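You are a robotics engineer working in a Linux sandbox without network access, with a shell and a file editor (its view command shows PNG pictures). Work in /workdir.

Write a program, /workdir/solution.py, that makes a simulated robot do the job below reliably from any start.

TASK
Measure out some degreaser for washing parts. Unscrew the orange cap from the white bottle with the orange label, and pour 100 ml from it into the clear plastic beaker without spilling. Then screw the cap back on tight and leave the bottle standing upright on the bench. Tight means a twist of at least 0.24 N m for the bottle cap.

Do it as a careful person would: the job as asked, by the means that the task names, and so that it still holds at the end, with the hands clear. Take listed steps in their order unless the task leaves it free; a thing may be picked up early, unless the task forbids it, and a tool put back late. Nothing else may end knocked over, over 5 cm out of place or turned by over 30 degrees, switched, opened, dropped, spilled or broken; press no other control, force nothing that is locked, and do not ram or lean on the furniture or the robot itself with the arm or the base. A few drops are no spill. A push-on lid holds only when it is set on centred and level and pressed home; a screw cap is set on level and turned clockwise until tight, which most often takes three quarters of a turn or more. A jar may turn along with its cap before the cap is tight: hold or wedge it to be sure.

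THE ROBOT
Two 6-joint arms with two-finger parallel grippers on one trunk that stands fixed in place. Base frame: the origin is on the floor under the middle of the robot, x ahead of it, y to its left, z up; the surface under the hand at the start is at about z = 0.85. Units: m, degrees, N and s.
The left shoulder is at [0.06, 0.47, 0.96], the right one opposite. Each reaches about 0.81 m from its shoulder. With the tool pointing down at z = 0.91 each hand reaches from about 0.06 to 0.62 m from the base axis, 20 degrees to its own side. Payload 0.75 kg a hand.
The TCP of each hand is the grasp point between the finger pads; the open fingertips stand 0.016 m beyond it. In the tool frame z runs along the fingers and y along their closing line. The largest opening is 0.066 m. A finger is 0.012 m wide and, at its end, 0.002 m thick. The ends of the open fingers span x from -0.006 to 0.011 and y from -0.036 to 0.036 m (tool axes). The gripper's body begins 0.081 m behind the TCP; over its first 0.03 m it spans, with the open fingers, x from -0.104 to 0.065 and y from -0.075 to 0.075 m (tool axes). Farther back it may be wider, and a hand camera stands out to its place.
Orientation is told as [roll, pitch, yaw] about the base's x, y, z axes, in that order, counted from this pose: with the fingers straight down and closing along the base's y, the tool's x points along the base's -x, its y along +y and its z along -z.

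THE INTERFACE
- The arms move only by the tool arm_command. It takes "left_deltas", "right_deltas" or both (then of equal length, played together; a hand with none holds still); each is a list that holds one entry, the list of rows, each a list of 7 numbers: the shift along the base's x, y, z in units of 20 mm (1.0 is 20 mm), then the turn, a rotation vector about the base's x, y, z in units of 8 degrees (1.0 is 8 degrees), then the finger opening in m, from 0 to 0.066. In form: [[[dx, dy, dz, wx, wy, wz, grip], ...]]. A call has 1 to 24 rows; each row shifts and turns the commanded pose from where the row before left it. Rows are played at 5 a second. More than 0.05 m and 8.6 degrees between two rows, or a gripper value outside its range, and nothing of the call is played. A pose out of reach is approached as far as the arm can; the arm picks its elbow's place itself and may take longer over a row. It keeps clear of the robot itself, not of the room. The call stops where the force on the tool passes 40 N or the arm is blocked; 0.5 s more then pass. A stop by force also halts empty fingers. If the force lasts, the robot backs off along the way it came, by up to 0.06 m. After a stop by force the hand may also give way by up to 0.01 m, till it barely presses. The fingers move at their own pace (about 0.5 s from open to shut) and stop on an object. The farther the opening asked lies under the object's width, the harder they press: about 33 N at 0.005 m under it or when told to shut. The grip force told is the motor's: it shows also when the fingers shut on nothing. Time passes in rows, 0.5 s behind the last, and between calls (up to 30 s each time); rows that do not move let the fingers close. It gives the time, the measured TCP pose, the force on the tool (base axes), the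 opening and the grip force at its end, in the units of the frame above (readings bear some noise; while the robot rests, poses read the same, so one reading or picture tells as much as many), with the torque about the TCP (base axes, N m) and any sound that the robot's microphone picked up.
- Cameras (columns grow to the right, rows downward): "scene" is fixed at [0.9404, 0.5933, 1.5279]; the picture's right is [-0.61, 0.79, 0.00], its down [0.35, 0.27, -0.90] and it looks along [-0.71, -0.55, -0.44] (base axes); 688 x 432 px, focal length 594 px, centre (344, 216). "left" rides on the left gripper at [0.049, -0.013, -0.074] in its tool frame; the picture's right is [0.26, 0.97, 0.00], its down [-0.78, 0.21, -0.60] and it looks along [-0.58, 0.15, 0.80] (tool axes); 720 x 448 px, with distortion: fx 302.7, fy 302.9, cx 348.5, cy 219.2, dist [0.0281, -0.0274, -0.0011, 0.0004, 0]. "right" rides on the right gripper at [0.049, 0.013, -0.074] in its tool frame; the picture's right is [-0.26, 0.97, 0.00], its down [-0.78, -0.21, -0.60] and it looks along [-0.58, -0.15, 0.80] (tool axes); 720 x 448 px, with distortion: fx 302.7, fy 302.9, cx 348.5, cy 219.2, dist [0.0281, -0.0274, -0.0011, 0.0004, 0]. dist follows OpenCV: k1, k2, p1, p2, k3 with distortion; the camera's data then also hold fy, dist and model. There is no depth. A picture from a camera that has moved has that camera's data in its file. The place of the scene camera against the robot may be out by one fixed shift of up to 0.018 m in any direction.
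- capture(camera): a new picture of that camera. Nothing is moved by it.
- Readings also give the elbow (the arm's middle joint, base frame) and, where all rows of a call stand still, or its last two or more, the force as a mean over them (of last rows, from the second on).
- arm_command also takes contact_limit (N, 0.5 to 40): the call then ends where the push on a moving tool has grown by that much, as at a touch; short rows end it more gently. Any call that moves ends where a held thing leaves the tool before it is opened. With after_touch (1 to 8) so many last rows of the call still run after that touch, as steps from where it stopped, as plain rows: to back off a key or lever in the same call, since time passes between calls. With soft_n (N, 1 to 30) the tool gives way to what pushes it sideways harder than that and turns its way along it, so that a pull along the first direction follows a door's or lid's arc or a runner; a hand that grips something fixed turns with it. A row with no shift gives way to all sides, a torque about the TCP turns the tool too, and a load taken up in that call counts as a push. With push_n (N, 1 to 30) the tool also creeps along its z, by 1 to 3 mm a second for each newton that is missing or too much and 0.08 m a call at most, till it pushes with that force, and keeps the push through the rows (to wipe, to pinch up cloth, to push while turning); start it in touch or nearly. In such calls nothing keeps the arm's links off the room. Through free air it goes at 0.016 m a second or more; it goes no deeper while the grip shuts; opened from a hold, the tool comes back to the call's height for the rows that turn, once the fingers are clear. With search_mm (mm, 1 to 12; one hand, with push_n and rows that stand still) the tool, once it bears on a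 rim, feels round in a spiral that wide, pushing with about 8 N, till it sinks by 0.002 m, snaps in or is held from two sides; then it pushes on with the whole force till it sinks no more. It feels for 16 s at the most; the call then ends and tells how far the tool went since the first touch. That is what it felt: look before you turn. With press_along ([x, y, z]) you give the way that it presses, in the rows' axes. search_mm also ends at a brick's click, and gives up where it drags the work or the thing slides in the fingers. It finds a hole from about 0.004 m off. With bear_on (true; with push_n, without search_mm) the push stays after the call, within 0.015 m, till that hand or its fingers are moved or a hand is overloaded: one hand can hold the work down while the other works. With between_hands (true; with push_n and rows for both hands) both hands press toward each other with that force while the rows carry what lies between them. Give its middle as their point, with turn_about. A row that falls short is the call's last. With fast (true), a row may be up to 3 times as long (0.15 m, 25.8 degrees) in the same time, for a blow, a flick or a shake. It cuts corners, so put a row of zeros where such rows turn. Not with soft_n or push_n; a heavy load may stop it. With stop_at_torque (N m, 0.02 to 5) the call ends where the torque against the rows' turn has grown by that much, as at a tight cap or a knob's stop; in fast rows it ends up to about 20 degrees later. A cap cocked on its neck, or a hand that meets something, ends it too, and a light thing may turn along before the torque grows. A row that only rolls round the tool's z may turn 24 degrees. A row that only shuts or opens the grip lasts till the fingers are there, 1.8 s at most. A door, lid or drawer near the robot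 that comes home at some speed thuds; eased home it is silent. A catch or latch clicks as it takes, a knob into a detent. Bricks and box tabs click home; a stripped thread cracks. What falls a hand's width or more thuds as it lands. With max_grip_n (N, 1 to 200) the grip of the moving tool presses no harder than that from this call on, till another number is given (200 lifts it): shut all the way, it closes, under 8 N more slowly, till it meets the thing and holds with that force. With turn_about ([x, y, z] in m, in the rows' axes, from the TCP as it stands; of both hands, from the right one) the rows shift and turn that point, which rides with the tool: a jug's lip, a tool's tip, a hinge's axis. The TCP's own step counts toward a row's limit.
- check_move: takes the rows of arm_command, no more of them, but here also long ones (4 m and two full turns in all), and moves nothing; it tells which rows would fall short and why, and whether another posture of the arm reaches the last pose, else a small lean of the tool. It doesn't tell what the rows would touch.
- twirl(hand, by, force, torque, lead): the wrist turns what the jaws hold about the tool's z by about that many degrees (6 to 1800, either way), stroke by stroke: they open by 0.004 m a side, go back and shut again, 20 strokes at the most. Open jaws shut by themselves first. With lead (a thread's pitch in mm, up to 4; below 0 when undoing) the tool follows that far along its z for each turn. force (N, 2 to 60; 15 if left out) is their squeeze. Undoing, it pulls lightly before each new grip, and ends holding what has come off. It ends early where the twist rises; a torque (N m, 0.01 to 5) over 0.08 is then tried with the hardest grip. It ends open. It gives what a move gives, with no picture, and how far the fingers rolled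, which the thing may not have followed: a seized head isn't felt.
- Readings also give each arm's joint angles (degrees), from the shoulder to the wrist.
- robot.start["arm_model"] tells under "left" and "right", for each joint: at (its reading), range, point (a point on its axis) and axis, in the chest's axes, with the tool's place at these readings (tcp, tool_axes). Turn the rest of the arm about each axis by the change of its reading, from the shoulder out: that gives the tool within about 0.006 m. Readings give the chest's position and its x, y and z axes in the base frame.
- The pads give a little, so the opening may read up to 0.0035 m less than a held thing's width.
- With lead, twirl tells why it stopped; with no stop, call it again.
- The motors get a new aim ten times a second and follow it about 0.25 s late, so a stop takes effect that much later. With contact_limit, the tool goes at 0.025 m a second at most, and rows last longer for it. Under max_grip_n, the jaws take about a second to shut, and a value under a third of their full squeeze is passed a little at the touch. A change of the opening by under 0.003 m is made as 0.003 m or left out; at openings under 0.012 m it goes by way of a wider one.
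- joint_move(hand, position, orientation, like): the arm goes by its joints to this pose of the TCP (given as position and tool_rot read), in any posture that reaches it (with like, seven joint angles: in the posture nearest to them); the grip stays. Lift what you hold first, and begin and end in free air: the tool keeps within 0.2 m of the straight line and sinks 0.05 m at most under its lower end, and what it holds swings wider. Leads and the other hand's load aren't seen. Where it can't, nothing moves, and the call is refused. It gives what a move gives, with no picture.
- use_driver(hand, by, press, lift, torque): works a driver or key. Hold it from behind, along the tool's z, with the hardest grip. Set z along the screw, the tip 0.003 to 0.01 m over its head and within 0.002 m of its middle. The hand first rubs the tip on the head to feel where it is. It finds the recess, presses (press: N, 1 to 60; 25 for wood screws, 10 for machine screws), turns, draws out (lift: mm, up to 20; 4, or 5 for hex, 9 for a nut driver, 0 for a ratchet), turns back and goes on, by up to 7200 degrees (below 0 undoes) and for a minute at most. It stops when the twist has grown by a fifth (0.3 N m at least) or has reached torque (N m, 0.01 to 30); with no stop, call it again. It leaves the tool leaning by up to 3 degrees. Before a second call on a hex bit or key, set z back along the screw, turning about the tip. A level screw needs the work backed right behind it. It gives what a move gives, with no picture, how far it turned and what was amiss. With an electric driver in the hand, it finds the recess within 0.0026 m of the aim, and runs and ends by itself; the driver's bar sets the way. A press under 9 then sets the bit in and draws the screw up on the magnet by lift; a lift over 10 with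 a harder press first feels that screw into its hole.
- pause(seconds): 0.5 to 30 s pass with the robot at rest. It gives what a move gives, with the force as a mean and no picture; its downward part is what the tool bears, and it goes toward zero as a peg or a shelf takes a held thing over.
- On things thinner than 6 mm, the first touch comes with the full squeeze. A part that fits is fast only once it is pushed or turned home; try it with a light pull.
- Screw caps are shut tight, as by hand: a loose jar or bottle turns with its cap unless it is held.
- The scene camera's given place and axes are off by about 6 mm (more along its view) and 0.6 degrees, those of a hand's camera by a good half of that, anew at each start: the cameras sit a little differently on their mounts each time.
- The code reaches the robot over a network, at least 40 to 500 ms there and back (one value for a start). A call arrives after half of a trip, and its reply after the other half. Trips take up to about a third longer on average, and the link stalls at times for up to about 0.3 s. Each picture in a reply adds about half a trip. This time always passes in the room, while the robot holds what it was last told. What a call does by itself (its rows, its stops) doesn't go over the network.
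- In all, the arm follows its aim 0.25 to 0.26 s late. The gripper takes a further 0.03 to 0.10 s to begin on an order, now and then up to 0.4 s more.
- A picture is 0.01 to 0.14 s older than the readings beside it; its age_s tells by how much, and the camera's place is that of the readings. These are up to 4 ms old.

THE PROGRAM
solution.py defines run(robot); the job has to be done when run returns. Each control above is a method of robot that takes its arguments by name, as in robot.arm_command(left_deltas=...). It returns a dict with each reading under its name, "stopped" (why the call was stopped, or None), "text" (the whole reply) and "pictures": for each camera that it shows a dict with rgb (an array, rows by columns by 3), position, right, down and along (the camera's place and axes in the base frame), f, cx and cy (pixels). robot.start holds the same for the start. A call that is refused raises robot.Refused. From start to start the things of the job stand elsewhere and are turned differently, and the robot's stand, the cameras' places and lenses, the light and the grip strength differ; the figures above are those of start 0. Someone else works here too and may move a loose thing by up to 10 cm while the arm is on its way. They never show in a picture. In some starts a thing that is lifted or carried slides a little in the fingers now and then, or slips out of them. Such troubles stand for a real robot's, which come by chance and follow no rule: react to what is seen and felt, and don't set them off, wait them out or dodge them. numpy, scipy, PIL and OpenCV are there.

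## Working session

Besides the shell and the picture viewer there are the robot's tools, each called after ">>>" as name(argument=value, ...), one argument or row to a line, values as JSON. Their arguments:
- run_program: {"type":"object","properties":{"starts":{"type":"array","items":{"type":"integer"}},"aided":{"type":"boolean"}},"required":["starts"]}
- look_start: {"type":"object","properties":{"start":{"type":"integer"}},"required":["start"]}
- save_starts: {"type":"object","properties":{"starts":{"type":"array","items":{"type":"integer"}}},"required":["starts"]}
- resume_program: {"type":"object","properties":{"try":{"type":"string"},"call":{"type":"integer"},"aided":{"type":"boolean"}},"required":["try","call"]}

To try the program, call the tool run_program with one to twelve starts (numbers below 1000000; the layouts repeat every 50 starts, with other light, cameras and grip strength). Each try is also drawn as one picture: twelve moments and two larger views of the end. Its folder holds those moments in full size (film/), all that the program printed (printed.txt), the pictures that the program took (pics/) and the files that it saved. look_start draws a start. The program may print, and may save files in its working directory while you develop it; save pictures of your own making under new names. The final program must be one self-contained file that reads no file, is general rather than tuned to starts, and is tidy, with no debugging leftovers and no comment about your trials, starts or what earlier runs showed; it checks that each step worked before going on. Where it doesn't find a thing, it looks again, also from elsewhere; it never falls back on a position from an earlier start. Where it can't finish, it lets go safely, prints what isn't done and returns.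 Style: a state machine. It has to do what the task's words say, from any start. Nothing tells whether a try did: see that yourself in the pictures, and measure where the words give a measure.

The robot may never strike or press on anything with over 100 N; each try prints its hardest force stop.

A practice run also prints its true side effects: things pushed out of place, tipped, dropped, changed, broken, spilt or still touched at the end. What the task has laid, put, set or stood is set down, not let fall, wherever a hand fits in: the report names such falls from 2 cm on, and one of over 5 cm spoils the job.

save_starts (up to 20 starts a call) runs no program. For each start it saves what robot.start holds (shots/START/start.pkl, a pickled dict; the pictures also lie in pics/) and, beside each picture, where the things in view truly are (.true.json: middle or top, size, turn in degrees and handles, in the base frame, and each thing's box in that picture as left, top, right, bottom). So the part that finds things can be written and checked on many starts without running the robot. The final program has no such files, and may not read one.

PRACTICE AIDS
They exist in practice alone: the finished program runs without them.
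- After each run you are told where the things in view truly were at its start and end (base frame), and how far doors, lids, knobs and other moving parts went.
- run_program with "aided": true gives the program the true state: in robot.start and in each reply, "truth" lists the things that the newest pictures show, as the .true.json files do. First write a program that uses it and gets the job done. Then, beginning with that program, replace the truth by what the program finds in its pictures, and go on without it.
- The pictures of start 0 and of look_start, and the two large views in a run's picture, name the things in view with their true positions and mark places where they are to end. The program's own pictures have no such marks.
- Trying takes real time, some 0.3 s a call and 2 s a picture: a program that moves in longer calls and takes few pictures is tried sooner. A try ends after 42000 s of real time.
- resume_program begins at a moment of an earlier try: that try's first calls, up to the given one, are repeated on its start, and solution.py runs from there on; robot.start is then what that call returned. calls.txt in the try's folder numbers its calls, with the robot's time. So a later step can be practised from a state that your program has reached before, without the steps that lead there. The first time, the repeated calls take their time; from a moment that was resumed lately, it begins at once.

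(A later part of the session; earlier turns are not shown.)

```bash
cd /workdir && cat src/a_head.py src/b_view.py
```

```text
"""Pour 100 ml of degreaser from the capped bottle into the beaker, then close the bottle.

The right hand holds and tips the bottle. The left hand works the cap, which lies on the
bench meanwhile, and its camera watches the level. The arms' readings are some degrees off,
so every fine move is made from what the camera of a hand sees.
Lengths are in m, angles in degrees, volumes in ml.
"""
import math
from collections import Counter
from contextlib import suppress
from functools import cache, cached_property, partial
from itertools import product

import cv2
import numpy as np
from scipy.ndimage import gaussian_filter1d
from scipy.optimize import least_squares
from scipy.spatial.distance import cdist
from scipy.spatial.transform import Rotation

UP = np.array([0.0, 0.0, 1.0])
BENCH, BENCH_FACE = 0.85, 0.03
DOSE = 100.0

# The things are solids of revolution: (height over the foot, radius).
BODY = ((0.0, 0.0308), (0.004, 0.0338), (0.126, 0.0338), (0.132, 0.0328), (0.163, 0.0156))
RING = ((0.1707, 0.0166), (0.1727, 0.0166))
NECK = ((0.1727, 0.014), (0.188, 0.014))
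CAP = ((0.175, 0.017), (0.190, 0.017), (0.191, 0.016))
MOUTH, BORE, CAP_MIDDLE, CAP_TOP = 0.188, 0.0128, 0.183, 0.191
BEAKER = ((0.004, 0.043), (0.090, 0.0435))
BEAKER_TOP = ((0.082, 0.046), (0.090, 0.046))
RIM, RIM_RADIUS = 0.089, 0.042


class Setback(Exception):
    """A step did not work."""


# ---------------------------------------------------------------- geometry

def norm(v):
    return float(np.linalg.norm(v))


def unit(v):
    return np.asarray(v, float) / norm(v)


def turn(vector):
    """Rotation matrix of a rotation vector."""
    return Rotation.from_rotvec(np.asarray(vector, float), degrees=True).as_matrix()


def turn_of(matrix):
    return Rotation.from_matrix(matrix).as_rotvec(degrees=True)


def swing(a, b):
    """The least rotation that takes direction a to direction b."""
    axis = np.cross(a, b)
    return turn(axis / max(norm(axis), 1e-9) * angle(a, b))


def angle(a, b):
    return math.degrees(math.atan2(norm(np.cross(a, b)), float(np.dot(a, b))))


def heading(degrees):
    return np.array([math.cos(math.radians(degrees)), math.sin(math.radians(degrees)), 0.0])


def bearing(v):
    return math.degrees(math.atan2(v[1], v[0]))


def circle(height, radius, count=48):
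    a = np.linspace(0, 2 * np.pi, count, endpoint=False)
    return np.c_[radius * np.cos(a), radius * np.sin(a), np.full(count, height)]


def finger(side, width):
    """The corners of a finger in the tool's frame."""
    sections = ((0.016, 0.006, 0.003), (-0.030, 0.016, 0.024), (-0.062, 0.024, 0.045))
    return np.array([(x, side * (width / 2 + y), z) for z, half, thick in sections for x in (-half, half) for y in (0, thick)])


class Pose:
    """A place p and axes R. For a thing, p is the middle of its foot and z its axis."""

    def __init__(self, p, R=None):
        self.p = np.array(p, float)
        self.R = np.eye(3) if R is None else np.array(R, float)

    def __matmul__(self, other):
        return Pose(self.place(other.p), self.R @ other.R)

    @property
    def axis(self):
        return self.R[:, 2]

    @property
    def inverse(self):
        return Pose(-self.R.T @ self.p, self.R.T)

    def place(self, local):
        return np.asarray(local, float) @ self.R.T + self.p

    def at(self, height):
        return self.p + height * self.axis

    def shifted(self, by):
        return Pose(self.p + by, self.R)

    def turned(self, rotation, about=None):
        about = self.p if about is None else about
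        return Pose(about + rotation @ (self.p - about), rotation @ self.R)


# ---------------------------------------------------------------- pictures

def blur(image, sigma):
    return cv2.GaussianBlur(image, (0, 0), sigma)


def sample(image, uv):
    """Values of an image at pixel places of any shape; places outside take the edge's."""
    flat = np.nan_to_num(uv.reshape(-1, 2)).astype(np.float32)
    rows = -(-len(flat) // 1024)
    grid = np.resize(flat, (rows, 1024, 2))
    values = cv2.remap(image, grid, None, cv2.INTER_LINEAR, borderMode=cv2.BORDER_REPLICATE)
    return values.reshape(-1, *image.shape[2:])[:len(flat)].reshape(uv.shape[:-1] + image.shape[2:])


class View:
    """A picture with its camera. Pixels where 'hidden' is set tell nothing."""

    def __init__(self, picture, tool=None, width=0.0):
        self.rgb = picture["rgb"][..., :3].astype(np.float32)
        self.eye = np.array(picture["position"], float)
        self.axes = np.array([picture[k] for k in ("right", "down", "along")], float)
        self.focal = np.array([picture["f"], picture.get("fy", picture["f"])], float)
        self.centre = np.array([picture["cx"], picture["cy"]], float) - 0.5
        self.dist = np.array(picture.get("dist", np.zeros(5)), float)
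        self.hidden = np.zeros(self.rgb.shape[:2], np.float32)
        self.tool, self.on_hand = tool, tool is not None
        self.doubt = 0.06 if self.on_hand else 0.01
        if self.on_hand:
            for side in (1, -1):
                self.hide(tool.place(finger(side, width)), 7)

    def pinhole(self, points):
        c = (np.asarray(points) - self.eye) @ self.axes.T
        return c[..., :2] / np.maximum(c[..., 2:], 1e-3)

    def project(self, points):
        xy = self.pinhole(points)
        x, y = np.moveaxis(xy / np.maximum(np.linalg.norm(xy, axis=-1, keepdims=True) / 4, 1), -1, 0)
        k1, k2, p1, p2, k3 = self.dist
        r = np.minimum(x * x + y * y, 2.2)
        gain = 1 + r * (k1 + r * (k2 + r * k3))
        bent = np.stack([x * gain + 2 * p1 * x * y + p2 * (r + 2 * x * x),
                         y * gain + p1 * (r + 2 * y * y) + 2 * p2 * x * y], -1)
        return bent * self.focal + self.centre

    def rays(self, uv):
        flat = (np.reshape(uv, (-1, 1, 2)) - self.centre) / self.focal
        xy = cv2.undistortPoints(flat, np.eye(3), self.dist)[:, 0]
        rays = np.c_[xy, np.ones(len(xy))] @ self.axes
        return rays / np.linalg.norm(rays, axis=1, keepdims=True)

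    def shows(self, uv, margin=2):
        rows, columns = self.hidden.shape
        inside = ((uv >= margin) & (uv <= np.array([columns, rows]) - 1 - margin)).all(-1)
        return inside & (sample(self.hidden, uv) < 0.5)

    def hide(self, points, margin=3):
        """Marks the convex outline of these points as hidden."""
        hull = cv2.convexHull(np.round(self.project(points)).astype(np.int32))
        cv2.fillConvexPoly(self.hidden, hull, 1.0)
        cv2.polylines(self.hidden, [hull], True, 1.0, 2 * margin)

    @cached_property
    def smooth(self):
        return blur(self.rgb, 0.7)

    @cached_property
    def redness(self):
        """High on the cap, ring and label; nil or less on the bench, on white and on black."""
        red, green, blue = np.moveaxis(self.smooth, 2, 0)
        return red - green - 0.9 * np.maximum(green - blue, 0)

    @cached_property
    def orange(self):
        return self.redness / (self.smooth[..., 0] + 50)

    @cached_property
    def bright(self):
        return self.smooth.max(2)

    @cached_property
    def pale(self):
        """The log of the weakest colour: high on white things, low on the bench."""
        return np.log(self.smooth.min(2) + 20)

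    @cached_property
    def tones(self):
        return np.dstack([np.log(self.smooth + 30), 2.5 * self.orange])


# ---------------------------------------------------------------- fitting outlines
# A contour is (points in the thing's frame, their outward normals in the picture, cue).
# A cue tells how much the picture looks like that contour along the normals.

def across(image, uv, normal, steps, width=1):
    tangent = normal[:, ::-1] * [1, -1]
    line = uv[:, None] + steps[None, :, None] * normal[:, None]
    return np.mean([sample(image, line + k * tangent[:, None]) for k in range(-width, width + 1)], 0)


def orange_edge(view, uv, normal, steps):
    light = sample(view.smooth, uv - 2 * normal)[:, :1] + 50
    return (across(view.redness, uv, normal, steps - 1.2) - across(view.redness, uv, normal, steps + 1.2)) / (0.1 * light)


def any_edge(view, uv, normal, steps):
    step = across(view.tones, uv, normal, steps - 1.2, 3) - across(view.tones, uv, normal, steps + 1.2, 3)
    return np.linalg.norm(step, axis=-1) / 0.25


def white_inside(view, uv, normal, steps):
    return any_edge(view, uv, normal, steps) * (across(view.orange, uv, normal, steps - 4) < 0.06)


def dark_inside(view, uv, normal, steps):
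    return (across(view.bright, uv, normal, steps + 1, 2) - across(view.bright, uv, normal, steps - 1, 2)) / 40


def dim_inside(view, uv, normal, steps):
    red = view.tones[..., 0].copy()
    return (across(red, uv, normal, steps + 1.2, 4) - across(red, uv, normal, steps - 1.2, 4)) / 0.13


def white_line(view, uv, normal, steps):
    sides = np.maximum(across(view.pale, uv, normal, steps - 3, 2), across(view.pale, uv, normal, steps + 3, 2))
    return (across(view.pale, uv, normal, steps, 2) - sides) / 0.3


@cache
def surface(profile):
    heights, radii = np.array(profile).T
    levels = np.union1d(heights, np.arange(heights[0], heights[-1], 0.012))
    return np.vstack([circle(level, np.interp(level, heights, radii), 72) for level in levels])


def silhouette(view, pose, profile):
    """The corners of a convex part's outline, in order, in the thing's frame."""
    local = surface(profile)
    xy = view.pinhole(pose.place(local))
    near = np.linalg.norm(xy, axis=1) < 2
    if near.sum() < 3:
        return local[:3]
    return local[near][cv2.convexHull((xy[near] * 1000).astype(np.float32), returnPoints=False)[:, 0]]


def outline(view, pose, profile, cue, count=64, behind=()):
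    """The outline of a convex part, less what falls within the parts that 'behind' lists."""
    corners = silhouette(view, pose, profile)
    corners = np.vstack([corners, corners[0]])
    run = np.r_[0, np.cumsum(np.linalg.norm(np.diff(view.project(pose.place(corners)), axis=0), axis=1))] + 1e-9
    places = np.linspace(0, run[-1], count, endpoint=False)

    def along(where):
        return np.column_stack([np.interp(where % run[-1], run, corners[:, k]) for k in range(3)])

    points = along(places)
    tangent = view.project(pose.place(along(places + 1.5))) - view.project(pose.place(along(places - 1.5)))
    return trimmed(view, pose, (points, normals(view.project(pose.place(points)), tangent), cue), behind)


def hoop(view, pose, height, radius, cue, count=64, behind=()):
    """A circle round the thing's axis."""
    points = circle(height, radius, count)
    uv = view.project(pose.place(points))
    return trimmed(view, pose, (points, normals(uv, np.roll(uv, 1, 0) - np.roll(uv, -1, 0)), cue), behind)


def normals(uv, tangent, inside=None):
    normal = tangent[:, ::-1] * [1, -1] / np.maximum(np.linalg.norm(tangent, axis=1, keepdims=True), 1e-9)
    return normal * np.sign(((uv - (uv.mean(0) if inside is None else inside)) * normal).sum())


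def trimmed(view, pose, contour, profiles):
    points, normal, cue = contour
    uv = view.project(pose.place(points))
    keep = view.shows(uv)
    for profile in profiles:
        hull = view.project(pose.place(silhouette(view, pose, profile))).astype(np.float32)
        keep &= np.array([cv2.pointPolygonTest(hull, (float(u), float(v)), True) < -1.5 for u, v in uv])
    return points[keep], normal[keep], cue


def trace(view, pose, contours, reach):
    """For each contour point: where its cue peaks within reach pixels, and how surely."""
    steps = np.arange(-reach, reach + 0.01, 0.5)
    rows = []
    for points, normal, cue in contours:
        if len(points):
            uv = view.project(pose.place(points))
            response = cue(view, uv, normal, steps)
            best = np.clip((response * (1 - 0.3 * (steps / reach) ** 2)).argmax(1), 1, len(steps) - 2)
            before, peak, after = (response[np.arange(len(uv)), best + k] for k in (-1, 0, 1))
            offset = steps[best] + 0.5 * np.clip((after - before) / np.maximum(4 * peak - 2 * before - 2 * after, 1e-6), -1, 1)
            rows.append(np.c_[points, normal, uv + offset[:, None] * normal, offset, np.clip(peak, 0, 1)])
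    rows = np.vstack(rows) if rows else np.zeros((0, 9))
    return rows[:, :3], rows[:, 3:5], rows[:, 5:7], rows[:, 7], rows[:, 8]


def support(view, pose, contours):
    """The share of the contours that the picture bears out."""
    *_, offset, sure = trace(view, pose, contours, 3)
    return float(np.mean((abs(offset) < 1.5) * sure)) if len(sure) >= 12 else 0.0


def fit(view, pose, contours_of, pivot, reaches, slack=0.05, rise=0.05, lean=0.0, prior=None):
    """Moves a thing's pose till its contours lie on the picture's.

    slack, rise and lean tell how far the point at height 'pivot' may be off the prior's
    sideways and upward, and its axis off the prior's direction.
    """
    prior = pose if prior is None else prior
    for reach in reaches:
        points, normal, target, _, sure = trace(view, pose, contours_of(pose), reach)
        if len(points) < 8:
            break
        scale = max(0.6, reach / 4)

        def moved(x, start=pose):
            tilt = start.R @ [x[3], x[4], 0] if lean else np.zeros(3)
            return start.turned(turn(tilt), start.at(pivot)).shifted(x[:3] / 1000)

        def misfit(x):
            trial = moved(x)
            miss = ((view.project(trial.place(points)) - target) * normal).sum(1) / scale
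            drift = (trial.at(pivot) - prior.at(pivot)) / [slack, slack, rise]
            tilt = np.degrees(trial.axis - prior.axis) / lean if lean else x[3:]
            return np.r_[0.6 * sure * np.sign(miss) * np.sqrt(np.log1p(miss ** 2)), drift, tilt]

        pose = moved(least_squares(misfit, np.zeros(5), max_nfev=12).x)
    return pose


def best_of(view, contours, trials):
    """The trial pose at which the picture bears the contours out best, give or take two pixels."""
    places, axes = np.array([t.p for t in trials]), np.array([t.R for t in trials])
    score = np.zeros(len(trials))
    for points, normal, cue in contours:
        if len(points):
            uv = view.project(np.einsum("nij,mj->nmi", axes, points) + places[:, None]).reshape(-1, 2)
            response = cue(view, uv, np.tile(normal, (len(trials), 1)), np.array([-1.5, 0, 1.5])).max(1)
            score += (np.clip(response, 0, 1) * view.shows(uv)).reshape(len(trials), -1).mean(1)
    return trials[score.argmax()]


def leaned(pose, pivot, most, step):
    """The pose, leaned every way about the point at height 'pivot'."""
    steps = np.arange(-most, most + 0.01, step)
    return [pose.turned(turn(pose.R @ [a, b, 0]), pose.at(pivot))
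            for a in steps for b in steps if math.hypot(a, b) <= most + step / 2]


def slid(view, pose, pivot, most):
    """The pose, shifted every way across the line of sight, in steps of a few pixels."""
    sight = pose.at(pivot) - view.eye
    side = unit(np.cross(sight, view.axes[1]))
    down = unit(np.cross(sight, side))
    steps = np.arange(-most, most + 1e-6, max(2.5 * norm(sight) / view.focal[0], most / 20))
    return [pose.shifted(a * side + b * down) for a in steps for b in steps]
```

```bash
cd /workdir && cat src/c_find.py src/d_level.py
```

```text
# ---------------------------------------------------------------- finding the things

def body(view, pose, top):
    points, normal, cue = outline(view, pose, BODY, any_edge, 140, [top])
    keep = points[:, 2] < BODY[-1][0] - 0.002
    return points[keep], normal[keep], cue


def from_below(view, pose):
    return (view.eye - pose.at(BODY[-1][0])) @ pose.axis < 0


def closed_bottle(view, pose, play=0.0):
    top = RING[:1] + tuple((height + play, radius) for height, radius in CAP)
    return [outline(view, pose, top, orange_edge, 56, [BODY] if from_below(view, pose) else []),
            body(view, pose, top)]


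def open_bottle(view, pose):
    if from_below(view, pose):
        return [outline(view, pose, RING, orange_edge, 48, [BODY]), body(view, pose, RING + NECK[1:])]
    return [outline(view, pose, RING, orange_edge, 48, [NECK]), body(view, pose, RING + NECK[1:]),
            hoop(view, pose, MOUTH, BORE, dark_inside, 32)]


def held_bottle(view, pose, capped):
    """The bottle's sides, shoulder and orange top, as the hand that holds it sees them from below."""
    points, normal, cue = outline(view, pose, BODY, any_edge, 200)
    top = points[:, 2] > BODY[2][0] - 0.002
    return [(points[~top], normal[~top], cue), (points[top], normal[top], white_inside),
            outline(view, pose, RING[:1] + CAP if capped else RING, orange_edge, 64, [BODY])]


def leaning_bottle(view, pose, capped):
    """The bottle's cap or the near half of its ring, its sides and its foot, as seen from far above."""
    top, outward, _ = outline(view, pose, RING[:1] + CAP if capped else RING, orange_edge, 56)
    near = capped | (top[:, :2] @ pose.inverse.place(view.eye)[:2] > 0)
    points, normal, cue = body(view, pose, RING + (CAP if capped else NECK[1:]))
    foot = points[:, 2] < 0.008
    return [(top[near], outward[near], orange_edge), (points[~foot], normal[~foot], cue), (points[foot], normal[foot], white_inside)]


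def loose_cap(view, pose):
    return [outline(view, pose, CAP, orange_edge, 72)]


def beaker(view, pose):
    return [hoop(view, pose, RIM, RIM_RADIUS, white_line, 72), outline(view, pose, BEAKER, dim_inside, 128, [BEAKER_TOP])]


def orange_spots(view):
    """Places of what could be the cap, judged by colour and size."""
    spots = []
    for level in (0.085, 0.13, 0.18):
        mask = cv2.morphologyEx((view.orange > level).astype(np.uint8), cv2.MORPH_OPEN, np.ones((3, 3)))
        for edge in cv2.findContours(mask, cv2.RETR_EXTERNAL, cv2.CHAIN_APPROX_NONE)[0]:
            if cv2.contourArea(edge) > 60:
                rays = view.rays(edge[:, 0].astype(float))
                middle = unit(rays.max(0) + rays.min(0))
                spot = view.eye + middle * 0.0195 / np.linalg.norm(np.cross(rays, middle), axis=1).max()
                if all(norm(spot - other) > 0.06 * norm(spot - view.eye) for other in spots):
                    spots.append(spot)
    return spots


def whiteness(view, pose):
    """The share of the bottle's shoulder, on the camera's side, that looks white."""
    points = pose.place(np.vstack([circle(0.140, 0.028, 24), circle(0.148, 0.024, 24)]))
    outward = points - pose.at(0.144)
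    uv = view.project(points[outward @ (view.eye - pose.at(0.144)) > 0])
    colours = sample(view.smooth, uv[view.shows(uv)]) if view.shows(uv).sum() > 5 else np.zeros((1, 3))
    return float(np.mean((colours.min(1) > 0.62 * colours.max(1)) & (colours.max(1) > 60)))


def find_bottle(view):
    """The pose of the capped bottle standing in view, or None."""
    best, found = 0.0, None
    for spot in orange_spots(view):
        distance, rise = norm(spot - view.eye), BENCH + CAP_MIDDLE - spot[2]
        if abs(rise) > 0.03 + 0.15 * distance:
            continue
        if not view.on_hand:
            spot = spot + (spot - view.eye) * rise / (spot - view.eye)[2]
        if not in_work_area(spot):
            continue
        prior, rise = Pose([spot[0], spot[1], BENCH]), view.doubt * (distance + 0.25)
        pose = fit(view, Pose(spot - CAP_MIDDLE * UP), lambda p: closed_bottle(view, p)[:1], CAP_MIDDLE,
                   (7, 4, 2), 0.3, rise, prior=prior)
        if support(view, pose, closed_bottle(view, pose)[:1]) < 0.3:
            continue
        if view.on_hand:
            pose = best_of(view, closed_bottle(view, pose)[1:], leaned(pose, CAP_MIDDLE, 12, 1.5))
        pose = fit(view, pose, lambda p: closed_bottle(view, p), CAP_MIDDLE,
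                   (6, 4, 3, 2) if view.on_hand else (4, 3, 2), 0.3, rise, 8 if view.on_hand else 0.5, prior)
        contours = closed_bottle(view, pose)
        cap, white = (support(view, pose, [c]) for c in contours)
        merit = cap + white + whiteness(view, pose)
        if len(contours[0][0]) >= 28 and cap > 0.65 and white > 0.4 and merit > max(best, 2.15):
            best, found = merit, pose
    return found


def in_work_area(point):
    return 0.18 < point[0] < 0.72 and -0.45 < point[1] < 0.40


def find_beaker(view, near=None):
    """The pose of the beaker, by its white rim; None if it isn't in view."""
    ridges = np.clip((blur(view.pale, 0.8) - blur(view.pale, 2.5)) / 0.15, -0.5, 1) * (1 - view.hidden)
    ridges = blur(ridges, 0.8)
    spans = ((0.2, 0.7), (-0.42, 0.25)) if near is None else [(c - 0.13, c + 0.13) for c in near[:2]]
    heights = np.arange(-0.03, 0.031, 0.01) if view.on_hand else [0.0]
    grid = np.stack(np.meshgrid(*(np.arange(a, b, 0.003) for a, b in spans), BENCH + np.array(heights)), -1).reshape(-1, 3)
    grid = grid[view.shows(view.project(grid + RIM * UP), 0)]
    if not len(grid):
        return None
    score = 0
    for point in circle(RIM, RIM_RADIUS, 28):
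        score = score + sample(ridges, view.project(grid + point))
    best, found = 0.0, None
    for _ in range(5):
        pose = prior = Pose(grid[score.argmax()])
        score[np.linalg.norm(grid - pose.p, axis=1) < 0.02] = -np.inf
        rise = view.doubt * norm(pose.p - view.eye)
        pose = fit(view, pose, lambda p: beaker(view, p)[:1], RIM, (5, 3, 2), 0.05, rise, 4 if view.on_hand else 0.5, prior)
        rim = beaker(view, pose)[:1]
        inner, outer = ([hoop(view, pose, RIM, RIM_RADIUS * k, white_line, 72)] for k in (0.8, 1.2))
        merit = support(view, pose, rim) - 0.5 * (support(view, pose, inner) + support(view, pose, outer))
        if len(rim[0][0]) >= 30 and merit > best:
            best, found = merit, pose
    return found if best > (0.6 if view.on_hand else 0.4) else None


def refind(view, guess, contours_of, pivot, slide=0.012, lean=6.0):
    """The pose of a thing that is known to lie about at 'guess', and the support of each contour."""
    pose = best_of(view, contours_of(view, guess), slid(view, guess, pivot, slide))
    pose = fit(view, pose, lambda p: contours_of(view, p), pivot, (6, 4), slide, slide, lean, guess)
    pose = best_of(view, contours_of(view, pose), leaned(pose, pivot, lean, 1.0))
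    pose = fit(view, pose, lambda p: contours_of(view, p), pivot, (4, 3, 2, 2), slide, slide, lean, guess)
    return pose, [support(view, pose, [contour]) for contour in contours_of(view, pose)]


def track_bottle(view, guess):
    """The capped bottle, looked for first where it is thought to be and then all over the picture."""
    if view.shows(view.project(guess.at(CAP_MIDDLE))):
        pose, (cap, white) = refind(view, guess, closed_bottle, CAP_MIDDLE, 0.015)
        if cap > 0.8 and white > 0.6:
            return pose
    return find_bottle(view)


def track_cap(view, guess):
    """The bottle as its cap would close it: a loose cap stands higher on the neck, and the pose is raised with it."""
    fits = []
    for play in (0.0, 0.002, 0.004):
        pose, (cap, white) = refind(view, guess, partial(closed_bottle, play=play), CAP_MIDDLE, 0.015)
        fits.append((cap * (white > 0.6), play, pose.shifted(play * pose.axis)))
        if fits[-1][0] > 0.93:
            break
    sure, _, pose = max(fits)
    return pose if sure > 0.75 else find_bottle(view) or (pose if sure > 0.55 else None)


def find_lying_cap(view, guess):
    """The cap on the bench, looked for first where it is thought to be and then all over the picture; None if it isn't seen."""
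    middle = guess.at(CAP_MIDDLE)
    for spot in [middle] + sorted(orange_spots(view), key=lambda other: norm(other - middle)):
        on_bench = abs(spot[2] - middle[2]) < 0.02 + 0.1 * norm(spot - view.eye)
        if on_bench and norm(spot - middle) < 0.5 and view.shows(view.project(spot)):
            pose, (sure,) = refind(view, guess.shifted(spot - middle), loose_cap, CAP_MIDDLE, 0.012, 1.0)
            if sure > (0.55 if spot is middle else 0.7) and len(loose_cap(view, pose)[0][0]) > 40:
                return guess.shifted(pose.at(CAP_MIDDLE) - middle)
    return None


def hollowness(view, cap):
    """How much darker a lying cap is just inside its rim than on it; about nil unless it lies upside down."""
    inside, rim = (np.median(sample(view.bright, view.project(cap.place(circle(CAP_TOP, radius))))) for radius in (0.012, 0.016))
    return 1 - inside / rim


def track_open_bottle(view, guess, slide=0.012):
    """The open bottle, looked for first where it is thought to be, then farther off and leaning every way."""
    best, found = 0.0, None
    for start, reach in [(guess, slide)] + [(pose, slide + 0.028) for pose in leaned(guess, MOUTH, 8, 8)]:
        pose, (ring, white, *_) = refind(view, start, open_bottle, MOUTH, reach, 5)
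        if ring > 0.8 and white > 0.65:
            return pose
        if ring > 0.5 and white > 0.4 and ring + white > best:
            best, found = ring + white, pose
    return found


def grip_at(height, depth=0.0, lean=0.0):
    """The bottle in the right tool's frame: held at some height over its foot, and so far out and leaning away."""
    axes = turn([0, lean - 90, 0])
    return Pose(depth * UP - height * axes[:, 2], axes)


def find_hold(view, capped):
    """The bottle in the right tool's frame, by that hand's camera; None if the picture doesn't tell."""
    contours_of = partial(held_bottle, view, capped=capped)

    def merit(pose):
        return np.dot([support(view, pose, [contour]) for contour in contours_of(pose)], (1.0, 0.7, 0.5))

    rough = []
    for height, lean in product(np.arange(0.08, 0.135, 0.01), range(-30, 31, 12)):
        steps = product(np.arange(-0.004, 0.005, 0.002), np.arange(-0.02, 0.011, 0.002), range(-5, 6, 2))
        trials = [view.tool @ grip_at(height + up, depth, lean + more) for up, depth, more in steps]
        rough.append(best_of(view, contours_of(view.tool @ grip_at(height, 0, lean)), trials))
    fits = [fit(view, pose, contours_of, 0.1, (8, 5, 3, 2), 0.003, 0.004, 2) for pose in sorted(rough, key=merit)[-12:]]
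    pose = max(fits, key=merit)
    return view.tool.inverse @ pose if merit(pose) > 1.1 else None


def find_leaning(view, grip, height, capped):
    """The bottle that is held at the place 'grip', some height over its foot, however it leans; None if it isn't seen."""
    contours_of = partial(leaning_bottle, view, capped=capped)

    def merit(pose):
        return np.dot([support(view, pose, [contour]) for contour in contours_of(pose)], (1.0, 1.0, 0.5))

    starts = leaned(Pose(grip - height * UP), height, 27, 4.5)
    rough = [best_of(view, contours_of(start), slid(view, start, height, 0.018)) for start in starts]
    pose = max((fit(view, pose, contours_of, height, (5, 3, 2, 2), 0.008, 0.008, 8) for pose in sorted(rough, key=merit)[-8:]), key=merit)
    return pose if merit(pose) > 1.8 else None


def track_beaker(view, guess):
    """The beaker, looked for first where it is thought to be and then round about."""
    for search in (lambda: guess, lambda: find_beaker(view, guess.p), lambda: find_beaker(view)):
        start = search()
        if start:
            pose, (rim, wall) = refind(view, start, beaker, RIM, 0.008)
            if rim > 0.6 and wall > 0.4:
                return pose
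    return None


def grounded(view, pose, pivot, height):
    """The pose, slid along the line of sight till its foot is at some height."""
    sight = pose.at(pivot) - view.eye
    return pose.shifted(sight * (height - pose.p[2]) / sight[2])


def edge_gap(view, foot):
    """How far a bottle stands from the bench's front edge, where the warm cork ends; None if that isn't in view."""
    gaps, sides = np.arange(0.0, 0.40, 0.002), np.arange(-0.3, 0.3, 0.004)[:, None]
    warmth = np.log((view.smooth[..., 0] + 30) / (view.smooth[..., 2] + 30))
    best, found = 0.15, None
    for skew in np.arange(-0.12, 0.121, 0.02):
        flat = np.stack(np.broadcast_arrays(skew * sides - gaps, sides, 0.0), -1)
        uv = view.project(Pose(foot.p, swing(UP, foot.axis)).place(flat))
        values, shown = sample(warmth, uv), view.shows(uv)
        counted = shown[:, :-6] & shown[:, 6:]
        step = ((values[:, :-6] - values[:, 6:]) * counted).sum(0) / np.maximum(counted.sum(0), 60)
        step = gaussian_filter1d(step, 1.5)
        if step.max() > best:
            best, found = step.max(), float(gaps[step.argmax() + 3])
    behind, _, above = (view.eye - foot.p) * [-1, 1, 1]
    return found and found - BENCH_FACE * max(behind - found, 0) / above


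def finger_edges(view, tool):
    """The edges of the open fingers' ends, as the hand's own camera sees them."""
    contours = []
    for side in (1, -1):
        outer, inner = np.array([[0.0055, side * 0.0352, 0.0224], [-0.0055, side * 0.0352, 0.0224]])
        lines = (outer + np.outer(np.linspace(0.002, 0.030, 24), [0.221, side * 0.374, -1]),
                 outer + np.outer(np.linspace(0.15, 0.85, 8), inner - outer),
                 inner + np.outer(np.linspace(0.003, 0.035, 24), [-0.196, 0, -1]))
        middle = view.project(tool.place([0, side * 0.042, -0.01]))
        for points in lines:
            uv = view.project(tool.place(points))
            contours.append((points, normals(uv, np.gradient(uv, axis=0), middle)))
    return [(*map(np.vstack, zip(*contours)), dark_inside)]


def camera_error(view, tool):
    """How far a hand's camera sits from its given place (tool axes), and how well the picture bears that out."""
    steps = np.arange(-0.010, 0.0101, 0.001)
    trials = [tool.shifted(tool.R @ [x, y, z]) for x in steps for y in steps for z in (-0.005, 0, 0.005)]
    seen = best_of(view, finger_edges(view, tool), trials)
    seen = fit(view, seen, lambda p: finger_edges(view, p), 0, (8, 5, 3, 2), 0.005, 0.005, prior=tool)
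    return -tool.inverse.place(seen.p), support(view, seen, finger_edges(view, seen))


# ---------------------------------------------------------------- reading the level

LEVELS = np.arange(-0.004, 0.042, 0.00025)
POOL_RADIUS, POOL_FLOOR, ML_PER_METRE = 0.040, 0.0012, 5100.0


def wall_tint(view, pose):
    """How blue the picture is along the beaker's far wall, a row for each of LEVELS; nan where it is hidden."""
    around = np.radians(bearing(pose.inverse.place(view.eye)) + np.arange(130, 231))
    points = np.stack(np.broadcast_arrays(POOL_RADIUS * np.cos(around), POOL_RADIUS * np.sin(around), LEVELS[:, None]), -1)
    uv = view.project(pose.place(points))
    colours = np.log(sample(view.smooth, uv) + 15)
    return np.where(view.shows(uv), colours[..., 2] - colours[..., 0], np.nan)


def volume_of(tint):
    """The level lies where the tint falls. The deeper the pool, the bluer it is; a shallow one reads as nothing."""
    tint = tint[:, np.isfinite(tint).all(0)]
    if tint.shape[1] < 30:
        raise Setback("the level is not in view")
    profile = np.median(tint, 1)
    fall = -gaussian_filter1d(profile, 4, order=1, mode="nearest") * (LEVELS > POOL_FLOOR + 0.003)
    top = fall.argmax()
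    if fall[top] < 0.0055 or np.median(profile[:top]) - np.median(profile[top:]) < 0.02 + 2.5 * LEVELS[top]:
        return 0.0
    weight = np.maximum(fall - 0.6 * fall[top], 0) * (abs(LEVELS - LEVELS[top]) < 0.003)
    return float(np.average(LEVELS, weights=weight) - POOL_FLOOR) * ML_PER_METRE
```

```bash
cd /workdir && cat src/e_arms.py src/f_plan.py
```

```text
# ---------------------------------------------------------------- arms

SHOULDER = {"left": np.array([0.06, 0.47, 0.96]), "right": np.array([0.06, -0.47, 0.96])}
UPPER_ARM, FOREARM, HAND, ELBOW_SET = 0.3059, 0.300, 0.200, 11.31
JOINT_LIMITS = np.array([(-175, 175), (-104, 70), (-90, 90), (22, 178), (-175, 175), (-105, 126), (-175, 175)])
WRIST_BEND = {"left": 1, "right": -1}
DOWN = np.diag([-1.0, 1.0, -1.0])
OPEN = 0.066


def pointing(azimuth, pitch, roll=0.0):
    """Tool axes with the fingers toward 'azimuth', 'pitch' below level, rolled about their own line."""
    return turn(azimuth * UP) @ turn([0, pitch - 90, 0]) @ DOWN @ turn(roll * UP)


def told(axes):
    """Tool axes as the robot tells them: roll, pitch and yaw."""
    m = axes @ DOWN
    yaw = bearing(m[:, 0])
    m = turn(-yaw * UP) @ m
    return [bearing([m[1, 1], -m[1, 2]]), bearing([m[0, 0], -m[2, 0]]), yaw]


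def joints_for(side, pose):
    """The joint angles at a tool pose, in the posture that this arm works in; None if out of reach."""
    wrist = pose.at(-HAND) - SHOULDER[side]
    cosine = (wrist @ wrist - UPPER_ARM ** 2 - FOREARM ** 2) / (2 * UPPER_ARM * FOREARM)
    if abs(cosine) > 1:
        return None
    elbow = math.acos(cosine)
    upper = angle(wrist, UP) - math.degrees(math.atan2(FOREARM * math.sin(elbow), UPPER_ARM + FOREARM * cosine))
    forearm = turn(bearing(wrist) * UP) @ turn([0, upper + math.degrees(elbow), 0])
    hand = forearm.T @ pose.R
    twist, bend, roll = bearing(hand[:, 2]), angle(hand[:, 2], UP), bearing(hand[2] * [-1, 1, 0])
    if WRIST_BEND[side] < 0:
        twist, bend, roll = twist + 180, -bend, roll + 180
    mirror = -WRIST_BEND[side]
    angles = [mirror * bearing(wrist), upper - ELBOW_SET, 0, math.degrees(elbow) + ELBOW_SET, mirror * twist, bend, mirror * roll]
    return (np.array(angles) + 180) % 360 - 180


def pose_at(side, angles):
    """The tool's pose at some joint angles."""
    swivel, twist, roll = -WRIST_BEND[side] * angles[[0, 4, 6]]
    upper_arm = turn(swivel * UP) @ turn([0, angles[1] + ELBOW_SET, 0])
    forearm = upper_arm @ turn([0, angles[3] - ELBOW_SET, 0])
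    hand = forearm @ turn(twist * UP) @ turn([0, angles[5], 0]) @ turn(roll * UP)
    return Pose(SHOULDER[side] + (UPPER_ARM * upper_arm + FOREARM * forearm + HAND * hand) @ UP, hand)


def room(side, pose):
    """Degrees left at a tool pose to the nearest joint limit, or to a straight wrist, where the arm sticks."""
    angles = joints_for(side, pose)
    if angles is None:
        return -90.0
    return min((angles - JOINT_LIMITS[:, 0]).min(), (JOINT_LIMITS[:, 1] - angles).min(),
               abs(angles[5]) - 6, 110 - abs(angles[4]))


def between(a, b, count):
    """Poses along the straight way from a to b."""
    spin = turn_of(b.R @ a.R.T)
    return [Pose(a.p + t * (b.p - a.p), turn(t * spin) @ a.R) for t in np.linspace(0, 1, count)]


def strides(shift, spin, pace):
    """A move as rows of (shift, spin) that go 'pace' at most."""
    count = math.ceil(max(norm(shift) / pace, norm(spin) / min(8.0, 400 * pace), 1))
    return [(np.divide(shift, count), np.divide(spin, count))] * count


class Arm:
    """One arm. Its soft joints leave the tool off its aim, so goals are reached by the readings."""

    def __init__(self, rig, side):
        self.rig, self.side = rig, side
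        self.aim = self.pose
        self.opening = OPEN if self.read("grip_force") < 5 else 0.0
        self.camera_error, self.camera_known = np.zeros(3), 0.5

    def read(self, name):
        return self.rig.readings[f"{self.side}_{name}"]

    @property
    def pose(self):
        return Pose(self.read("position"), Rotation.from_euler("xyz", self.read("tool_rot"), degrees=True).as_matrix() @ DOWN)

    @property
    def width(self):
        return self.read("gripper_width")

    @property
    def wrist(self):
        return self.read("joint angles")[6]

    @property
    def twist(self):
        """The torque against a clockwise roll."""
        return -float(np.dot(self.read("ft_torque"), self.pose.axis))

    def holds(self, widths):
        return self.opening == 0 and widths[0] < self.width < widths[1]

    def look(self, settle=0.5):
        """A picture of this hand's camera, whose true place is taken from where it sees the open fingers."""
        if settle:
            self.rig.call("pause", seconds=settle)
        picture, tool = self.rig.picture(self.side), self.pose
        if self.camera_known < 0.85 and self.opening == OPEN and self.width > OPEN - 0.0005:
            error, known = camera_error(View(picture), tool)
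            if known > self.camera_known:
                self.camera_error, self.camera_known = error, known
        return View({**picture, "position": picture["position"] + tool.R @ self.camera_error}, tool, self.width)

    def follow(self, steps, **options):
        """Shifts and turns the aim by a (shift, spin) for each row. False if the arm was stopped or fell short."""
        rows = [[float(x) for x in (*np.divide(shift, 0.02), *np.divide(spin, 8), self.opening)] for shift, spin in steps]
        for done in range(0, len(rows), 24):
            reply = self.rig.call("arm_command", **{f"{self.side}_deltas": [rows[done:done + 24]]}, **options)
            if reply["stopped"] or "out of reach" in reply["text"] and np.any(steps):
                self.aim = self.pose
                return False
        for shift, spin in steps:
            self.aim = self.aim.turned(turn(spin)).shifted(shift)
        return True

    def play(self, shift, spin, count, **options):
        return self.follow([(np.divide(shift, count), np.divide(spin, count))] * count, **options)

    def nudge(self, shift, spin=(0.0, 0.0, 0.0), pace=0.01):
        """Moves the aim by 'pace' a row at most."""
        return self.follow(strides(shift, spin, pace))

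    def go(self, goal, pace=0.02, within=0.004, tries=4):
        """Goes straight to a pose in free air, till the readings lie within so much of it. The aim leads only so far."""
        for _ in range(tries):
            shift, spin = goal.p - self.pose.p, turn_of(goal.R @ self.pose.R.T)
            if norm(shift) < within and norm(spin) < 400 * within:
                break
            aim = np.clip(self.aim.p + shift, goal.p - [0.03, 0.03, 0.015], goal.p + [0.03, 0.03, 0.08])
            if not self.nudge(aim - self.aim.p, spin, pace):
                raise Setback(f"the {self.side} arm was stopped on its way")

    def rise(self, height):
        """Goes straight up. The aim has to lead by some centimetres before the shoulder's friction gives."""
        goal = self.pose.p[2] + height
        while self.pose.p[2] < goal - 0.003:
            lead = self.aim.p[2] - self.pose.p[2]
            if lead > 0.085 or not self.nudge(np.clip(goal - self.pose.p[2], 0.006, 0.02) * UP, pace=0.005):
                self.ease(min(self.aim.p[2] - self.pose.p[2], 0.04))
                raise Setback(f"the {self.side} hand does not rise")

    def settle(self, goal, within):
        """Goes to a pose till at least its height is right. The arm sticks and jumps, so that may take several goes."""
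        for _ in range(10):
            self.go(goal, 0.004, 0.0, 1)
            if abs(goal.p[2] - self.pose.p[2]) < within:
                break

    def ease(self, lead):
        """Sets the aim so far over the tool, so that it neither presses nor pulls much."""
        self.nudge((self.pose.p[2] + lead - self.aim.p[2]) * UP, pace=0.006)

    def land(self, step=0.006):
        """Lowers what the hand holds, without turning it, till the hand no longer follows its aim."""
        heights, axes = [self.pose.p[2]], self.pose.R
        while len(heights) < 30:
            self.nudge(-step * UP, 0.6 * turn_of(axes @ self.pose.R.T), 0.003)
            heights.append(self.pose.p[2])
            lead = 0.012 if heights[0] - heights[-1] > 0.005 else -0.016
            if len(heights) > 2 and heights[-3] - heights[-1] < step / 2 and self.aim.p[2] < heights[-1] + lead:
                return
        raise Setback(f"the {self.side} hand does not feel the bench")

    def flex(self, shift):
        """The step that moves the tool sideways by the wrist alone, whose light joints follow finer than the arm's."""
        lever = HAND * self.aim.axis
        spin = np.degrees(np.cross(lever, shift)) / HAND ** 2
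        return np.cross(np.radians(spin), lever), spin

    def steer(self, shift):
        """Moves the tool a little sideways, till the readings have gone that far or something holds it."""
        goal, asked = self.pose.p + shift, np.zeros(3)
        for _ in range(6):
            step = self.flex(goal - self.pose.p)
            if norm(step[0]) < 0.0005 or norm(asked) > norm(shift) + 0.002:
                break
            self.follow([step])
            asked += step[0]

    def rub(self, shift, advance, count=18):
        """Moves sideways and along the tool's z, rolling to and fro so that what it holds slides rather than sticks."""
        step, spin = self.flex(shift / count)
        self.follow([(step + self.aim.axis * advance / count, spin + self.aim.axis * (8 if row % 6 < 3 else -8)) for row in range(count)])

    def roll(self, degrees, advance=0.0, rate=20.0, **options):
        """Turns the wrist alone about the tool's z and moves along it."""
        return self.play(advance * self.aim.axis, degrees * self.aim.axis, math.ceil(abs(degrees) / rate) or 1, **options)

    def swing_to(self, goal):
        """Goes with all joints turning evenly, so that the wrist unwinds and none meets its end. Friction may read as a push."""
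        end = joints_for(self.side, goal)
        if end is None:
            raise Setback(f"the {self.side} arm does not reach that far")
        for pace in (0.03, 0.012):
            start = np.array(self.read("joint angles"))
            legs = np.linspace(start, end, math.ceil(abs(end - start).max() / 20) + 2)
            poses = [self.aim] + [pose_at(self.side, angles) for angles in legs[1:]]
            if self.follow([row for a, b in zip(poses, poses[1:]) for row in strides(b.p - a.p, turn_of(b.R @ a.R.T), pace)]):
                return
        raise Setback(f"the {self.side} arm was stopped on its way")

    def flip_to(self, goal):
        """Gets the wrist into its working posture on the way to a pose."""
        reply = self.rig.call("joint_move", hand=self.side, position=goal.p.tolist(), orientation=told(goal.R),
                              like=joints_for(self.side, goal).tolist())
        self.aim = self.pose if reply["stopped"] else goal
        if reply["stopped"]:
            raise Setback(f"the {self.side} arm was stopped on its way")

    def grip(self, opening):
        self.opening = opening
        self.play(np.zeros(3), np.zeros(3), 3)


class Rig:
    """The robot with its latest readings."""

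    def __init__(self, robot):
        self.robot, self.readings = robot, dict(robot.start)
        self.left, self.right = Arm(self, "left"), Arm(self, "right")

    def call(self, name, **arguments):
        try:
            reply = getattr(self.robot, name)(**arguments)
        except self.robot.Refused as refusal:
            raise Setback(f"{name} was refused: {refusal}") from None
        self.readings.update(reply)
        return reply

    @property
    def time(self):
        return self.readings["time_s"]

    def picture(self, camera):
        return self.call("capture", camera=camera)["pictures"][camera]

    def scene(self):
        return View(self.picture("scene"))


# ---------------------------------------------------------------- planning

GRIP_HEIGHT, GOOD_GRIP, HIGHEST_GRIP = 0.090, 0.105, 0.124
LEAST_GAP, SAFE_GAP, FREE_FRONT = 0.048, 0.09, 0.18  # from the bench's front edge
LEFT_REACH, MOST_STRETCH, LIFTING_REACH, LIFTING_ELBOW = 0.455, 0.035, 0.70, 74
STREAM_THROW, HAND_GAP = 0.012, 0.026
WRIST_END, OVER_BOTTLE = 165, 0.24
# (tilt, height of the mouth over the rim): as low as bottle and hand allow, since a long stream scatters.
SPOUT = ((0, 0.216), (20, 0.21), (40, 0.175), (58, 0.122), (66, 0.082), (70, 0.062), (75, 0.05), (82, 0.039), (90, 0.032), (100, 0.028))
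GAZE_RAY = (-0.18, 0.32, 1.0)
CAMERA = np.array([0.0486, -0.0129, -0.0741])
PARK = Pose([0.42, 0.43, 1.16], pointing(0, 80, -90))


def block(xs, ys, zs):
    return np.stack(np.meshgrid(*(np.linspace(a, b, math.ceil((b - a) / 0.02) + 1) for a, b in (xs, ys, zs))), -1).reshape(-1, 3)


HAND_SHAPE = np.vstack([finger(1, OPEN), finger(-1, OPEN), finger(1, OPEN) * [1, 0.8, 0.75], finger(-1, OPEN) * [1, 0.8, 0.75],
                        block((-0.036, 0.036), (-0.075, 0.075), (-0.111, -0.07)),
                        block((-0.104, 0.065), (-0.035, 0.035), (-0.111, -0.07)),
                        block((-0.04, 0.04), (-0.045, 0.045), (-0.25, -0.111))])


def gap_to(beaker_at, points):
    """The least distance from some points to the beaker."""
    beside = np.linalg.norm(points[:, :2] - beaker_at[:2], axis=1) - RIM_RADIUS
    return float(np.hypot(np.maximum(beside, 0), np.maximum(points[:, 2] - BENCH - RIM, 0)).min())


def side_grip(place, azimuth, height=GRIP_HEIGHT, back=0.0):
    """The right tool's pose at a bottle that stands at 'place'. Far back it dips, as its camera looks upward."""
    return Pose([place[0], place[1], BENCH + height] - back * heading(azimuth), pointing(azimuth, 15 * (back > 0.1)))


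def berth(place, beaker_at):
    """(cost, azimuth) of the best way for the right hand to hold a bottle at 'place'; None if there is none."""
    straight = bearing(place - SHOULDER["right"])
    options = []
    for azimuth in straight + np.arange(-60, 41, 4):
        poses = [side_grip(place, azimuth, *at) for at in ((GRIP_HEIGHT, 0), (0.175, 0), (0.175, 0.08))]
        gap = gap_to(beaker_at, poses[0].place(HAND_SHAPE))
        ease = min(room("right", pose) for pose in poses)
        if gap > 0.005 and ease > 4 and poses[2].at(-HAND)[0] > 0.10:
            tightness = np.interp(gap, (0.005, 0.018, 0.04), (7.0, 1.8, 0.0))
            options.append((abs(azimuth - straight + 8) / 40 + tightness + max(14 - ease, 0) / 8, azimuth))
    return min(options, default=None)


def strain(tool):
    """How hard it is for the right arm to lift the bottle at some pose; over 1 it may stall."""
    angles = joints_for("right", tool)
    elbow = 0 if angles is None else angles[3]
    return max((norm((tool.p - SHOULDER["right"])[:2]) - LIFTING_REACH) / 0.027, (LIFTING_ELBOW - elbow) / 10, 0)


def stretch_to(place):
    """How far a place lies beyond where the left hand works from above with ease."""
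    return norm((place - SHOULDER["left"])[:2]) - LEFT_REACH


def stand_for(bottle_at, beaker_at, edge, to_left):
    """(place, azimuth) where both hands can work on the bottle, clear of the beaker and of the bench's edge.

    Places are as the right arm reads them; 'to_left' takes them to the left arm's.
    """
    grid = [(x, y) for x in edge + np.arange(LEAST_GAP + 0.006, FREE_FRONT, 0.01) for y in np.arange(0.04, 0.27, 0.01)]
    options = []
    for x, y in [bottle_at[:2]] + grid:
        place = np.array([x, y, BENCH])
        stretch = stretch_to(place + to_left)
        way = berth(place, beaker_at) if -0.07 < stretch < MOST_STRETCH and x > edge + LEAST_GAP else None
        if way and norm((place - beaker_at)[:2]) > 0.12:
            distance = norm((place - bottle_at)[:2])
            risks = np.maximum([stretch / 0.016, 1.3 * strain(side_grip(place, way[1])), (edge + SAFE_GAP - x) / 0.024], 0)
            options.append((way[0] + 5 * distance + (distance > 0) + risks @ risks, len(options), place, way[1]))
    if not options:
        raise Setback("no place is free where both hands reach the bottle")
    return min(options)[2:]


def before_cap(bottle, axes):
    """The left tool's pose from which its camera sees the cap between the open fingers."""
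    return Pose(bottle.at(CAP_TOP) + axes @ [0.02, 0, -0.08], axes)


def cap_grip(start, goal):
    """The best axes of the left tool for carrying the bottle by its cap from one place to another."""
    straight = bearing(start - SHOULDER["left"])

    def merit(axes):
        poses = [Pose(place + (CAP_TOP + rise) * UP, axes) for place in (start, (start + goal) / 2, goal) for rise in (0, 0.06)]
        poses.append(before_cap(Pose(start), axes))
        return min(min(room("left", pose) for pose in poses), 18) - angle(axes[:, 2], -UP) / 20

    return max((pointing(straight + off, pitch) for off in (0, 15, 30) for pitch in range(25, 86, 5)), key=merit)


def way_down(cap, things):
    """The left tool's pose at a cap on the bench, rolled so that the hand keeps clear of some points."""
    for roll in range(15 - WRIST_END, WRIST_END, 30):
        tool = Pose(cap.at(CAP_TOP), swing(UP, cap.axis) @ pointing(bearing(cap.p - SHOULDER["left"]), 90, roll))
        reached = min(room("left", tool), room("left", tool.shifted(OVER_BOTTLE * UP))) > 4
        if reached and cdist(tool.place(HAND_SHAPE), things).min() > 0.015:
            return tool
    raise Setback("the left hand has no way to the cap's place")


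def holding(bottle, azimuth, held):
    """The right tool's pose at a standing bottle, as high on it as it is held now."""
    return Pose(bottle.at(held.p[0]), swing(UP, bottle.axis) @ pointing(azimuth, 0))


def gazing(eye, point, ray, up):
    """The left tool's pose with its camera at 'eye', 'point' along 'ray' and upward toward 'up' (tool axes)."""
    def frame(ahead, above):
        side = unit(np.cross(ahead, above))
        return np.c_[unit(ahead), side, np.cross(unit(ahead), side)]

    axes = frame(np.subtract(point, eye), UP) @ frame(ray, up).T
    return Pose(eye - axes @ CAMERA, axes)


def tipped(rim, azimuth, tilt, held):
    """The right tool's pose with the bottle tilted to the left over the rim; farther up and back where the hand would come near it."""
    mouth = rim + np.interp(tilt, *np.transpose(SPOUT)) * UP - STREAM_THROW * heading(azimuth + 90)
    axes = pointing(azimuth, 0, -tilt)
    tool = Pose(mouth - axes @ held.at(MOUTH), axes)
    lack = np.clip(HAND_GAP - gap_to(rim, tool.place(HAND_SHAPE) + (BENCH + RIM - rim[2]) * UP), 0, 0.018)
    return tool.shifted(lack * (0.8 * UP - 0.7 * heading(azimuth)))


def pour_way(rim, held, edge):
    """The best azimuth of the right hand for pouring. The bottle's foot swings low, so it keeps to the bench's free front."""
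    straight = bearing(rim - SHOULDER["right"])

    def merit(azimuth):
        poses = [tipped(rim, azimuth, tilt, held) for tilt in (0, 50, 75, 100)]
        behind = max(0.14 - min(pose.at(-HAND)[0] for pose in poses), 0)
        beyond = max((poses[-1] @ held).p[0] - max(rim[0] - 0.03, edge + FREE_FRONT), 0)
        return min(min(room("right", pose) for pose in poses), 20) - abs(azimuth - straight + 25) / 6 - 200 * behind - 600 * beyond

    return max(straight + np.arange(-70, 11, 2), key=merit)


def lookout(point, nearest, elevation):
    """The left tool's pose for watching the beaker past its shut fingers; farther back and flatter where it is far off."""
    straight, options = bearing(SHOULDER["left"] - point), []
    for distance in np.arange(nearest, 0.52, 0.01):
        height = max(nearest * math.sin(math.radians(elevation)), 0.42 * distance)
        for azimuth in straight + np.arange(-30, 31, 10):
            eye = point + math.sqrt(distance ** 2 - height ** 2) * heading(azimuth) + height * UP
            pose = gazing(eye, point, GAZE_RAY, (0, 1, 0))
            ease = min(room("left", pose), room("left", pose.shifted(0.04 * UP)), 20)
            options.append((150 * distance + abs(azimuth - straight) / 10 - ease + 200 * max(0.26 - pose.p[0], 0), len(options), pose))
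    return min(options)[2]
```

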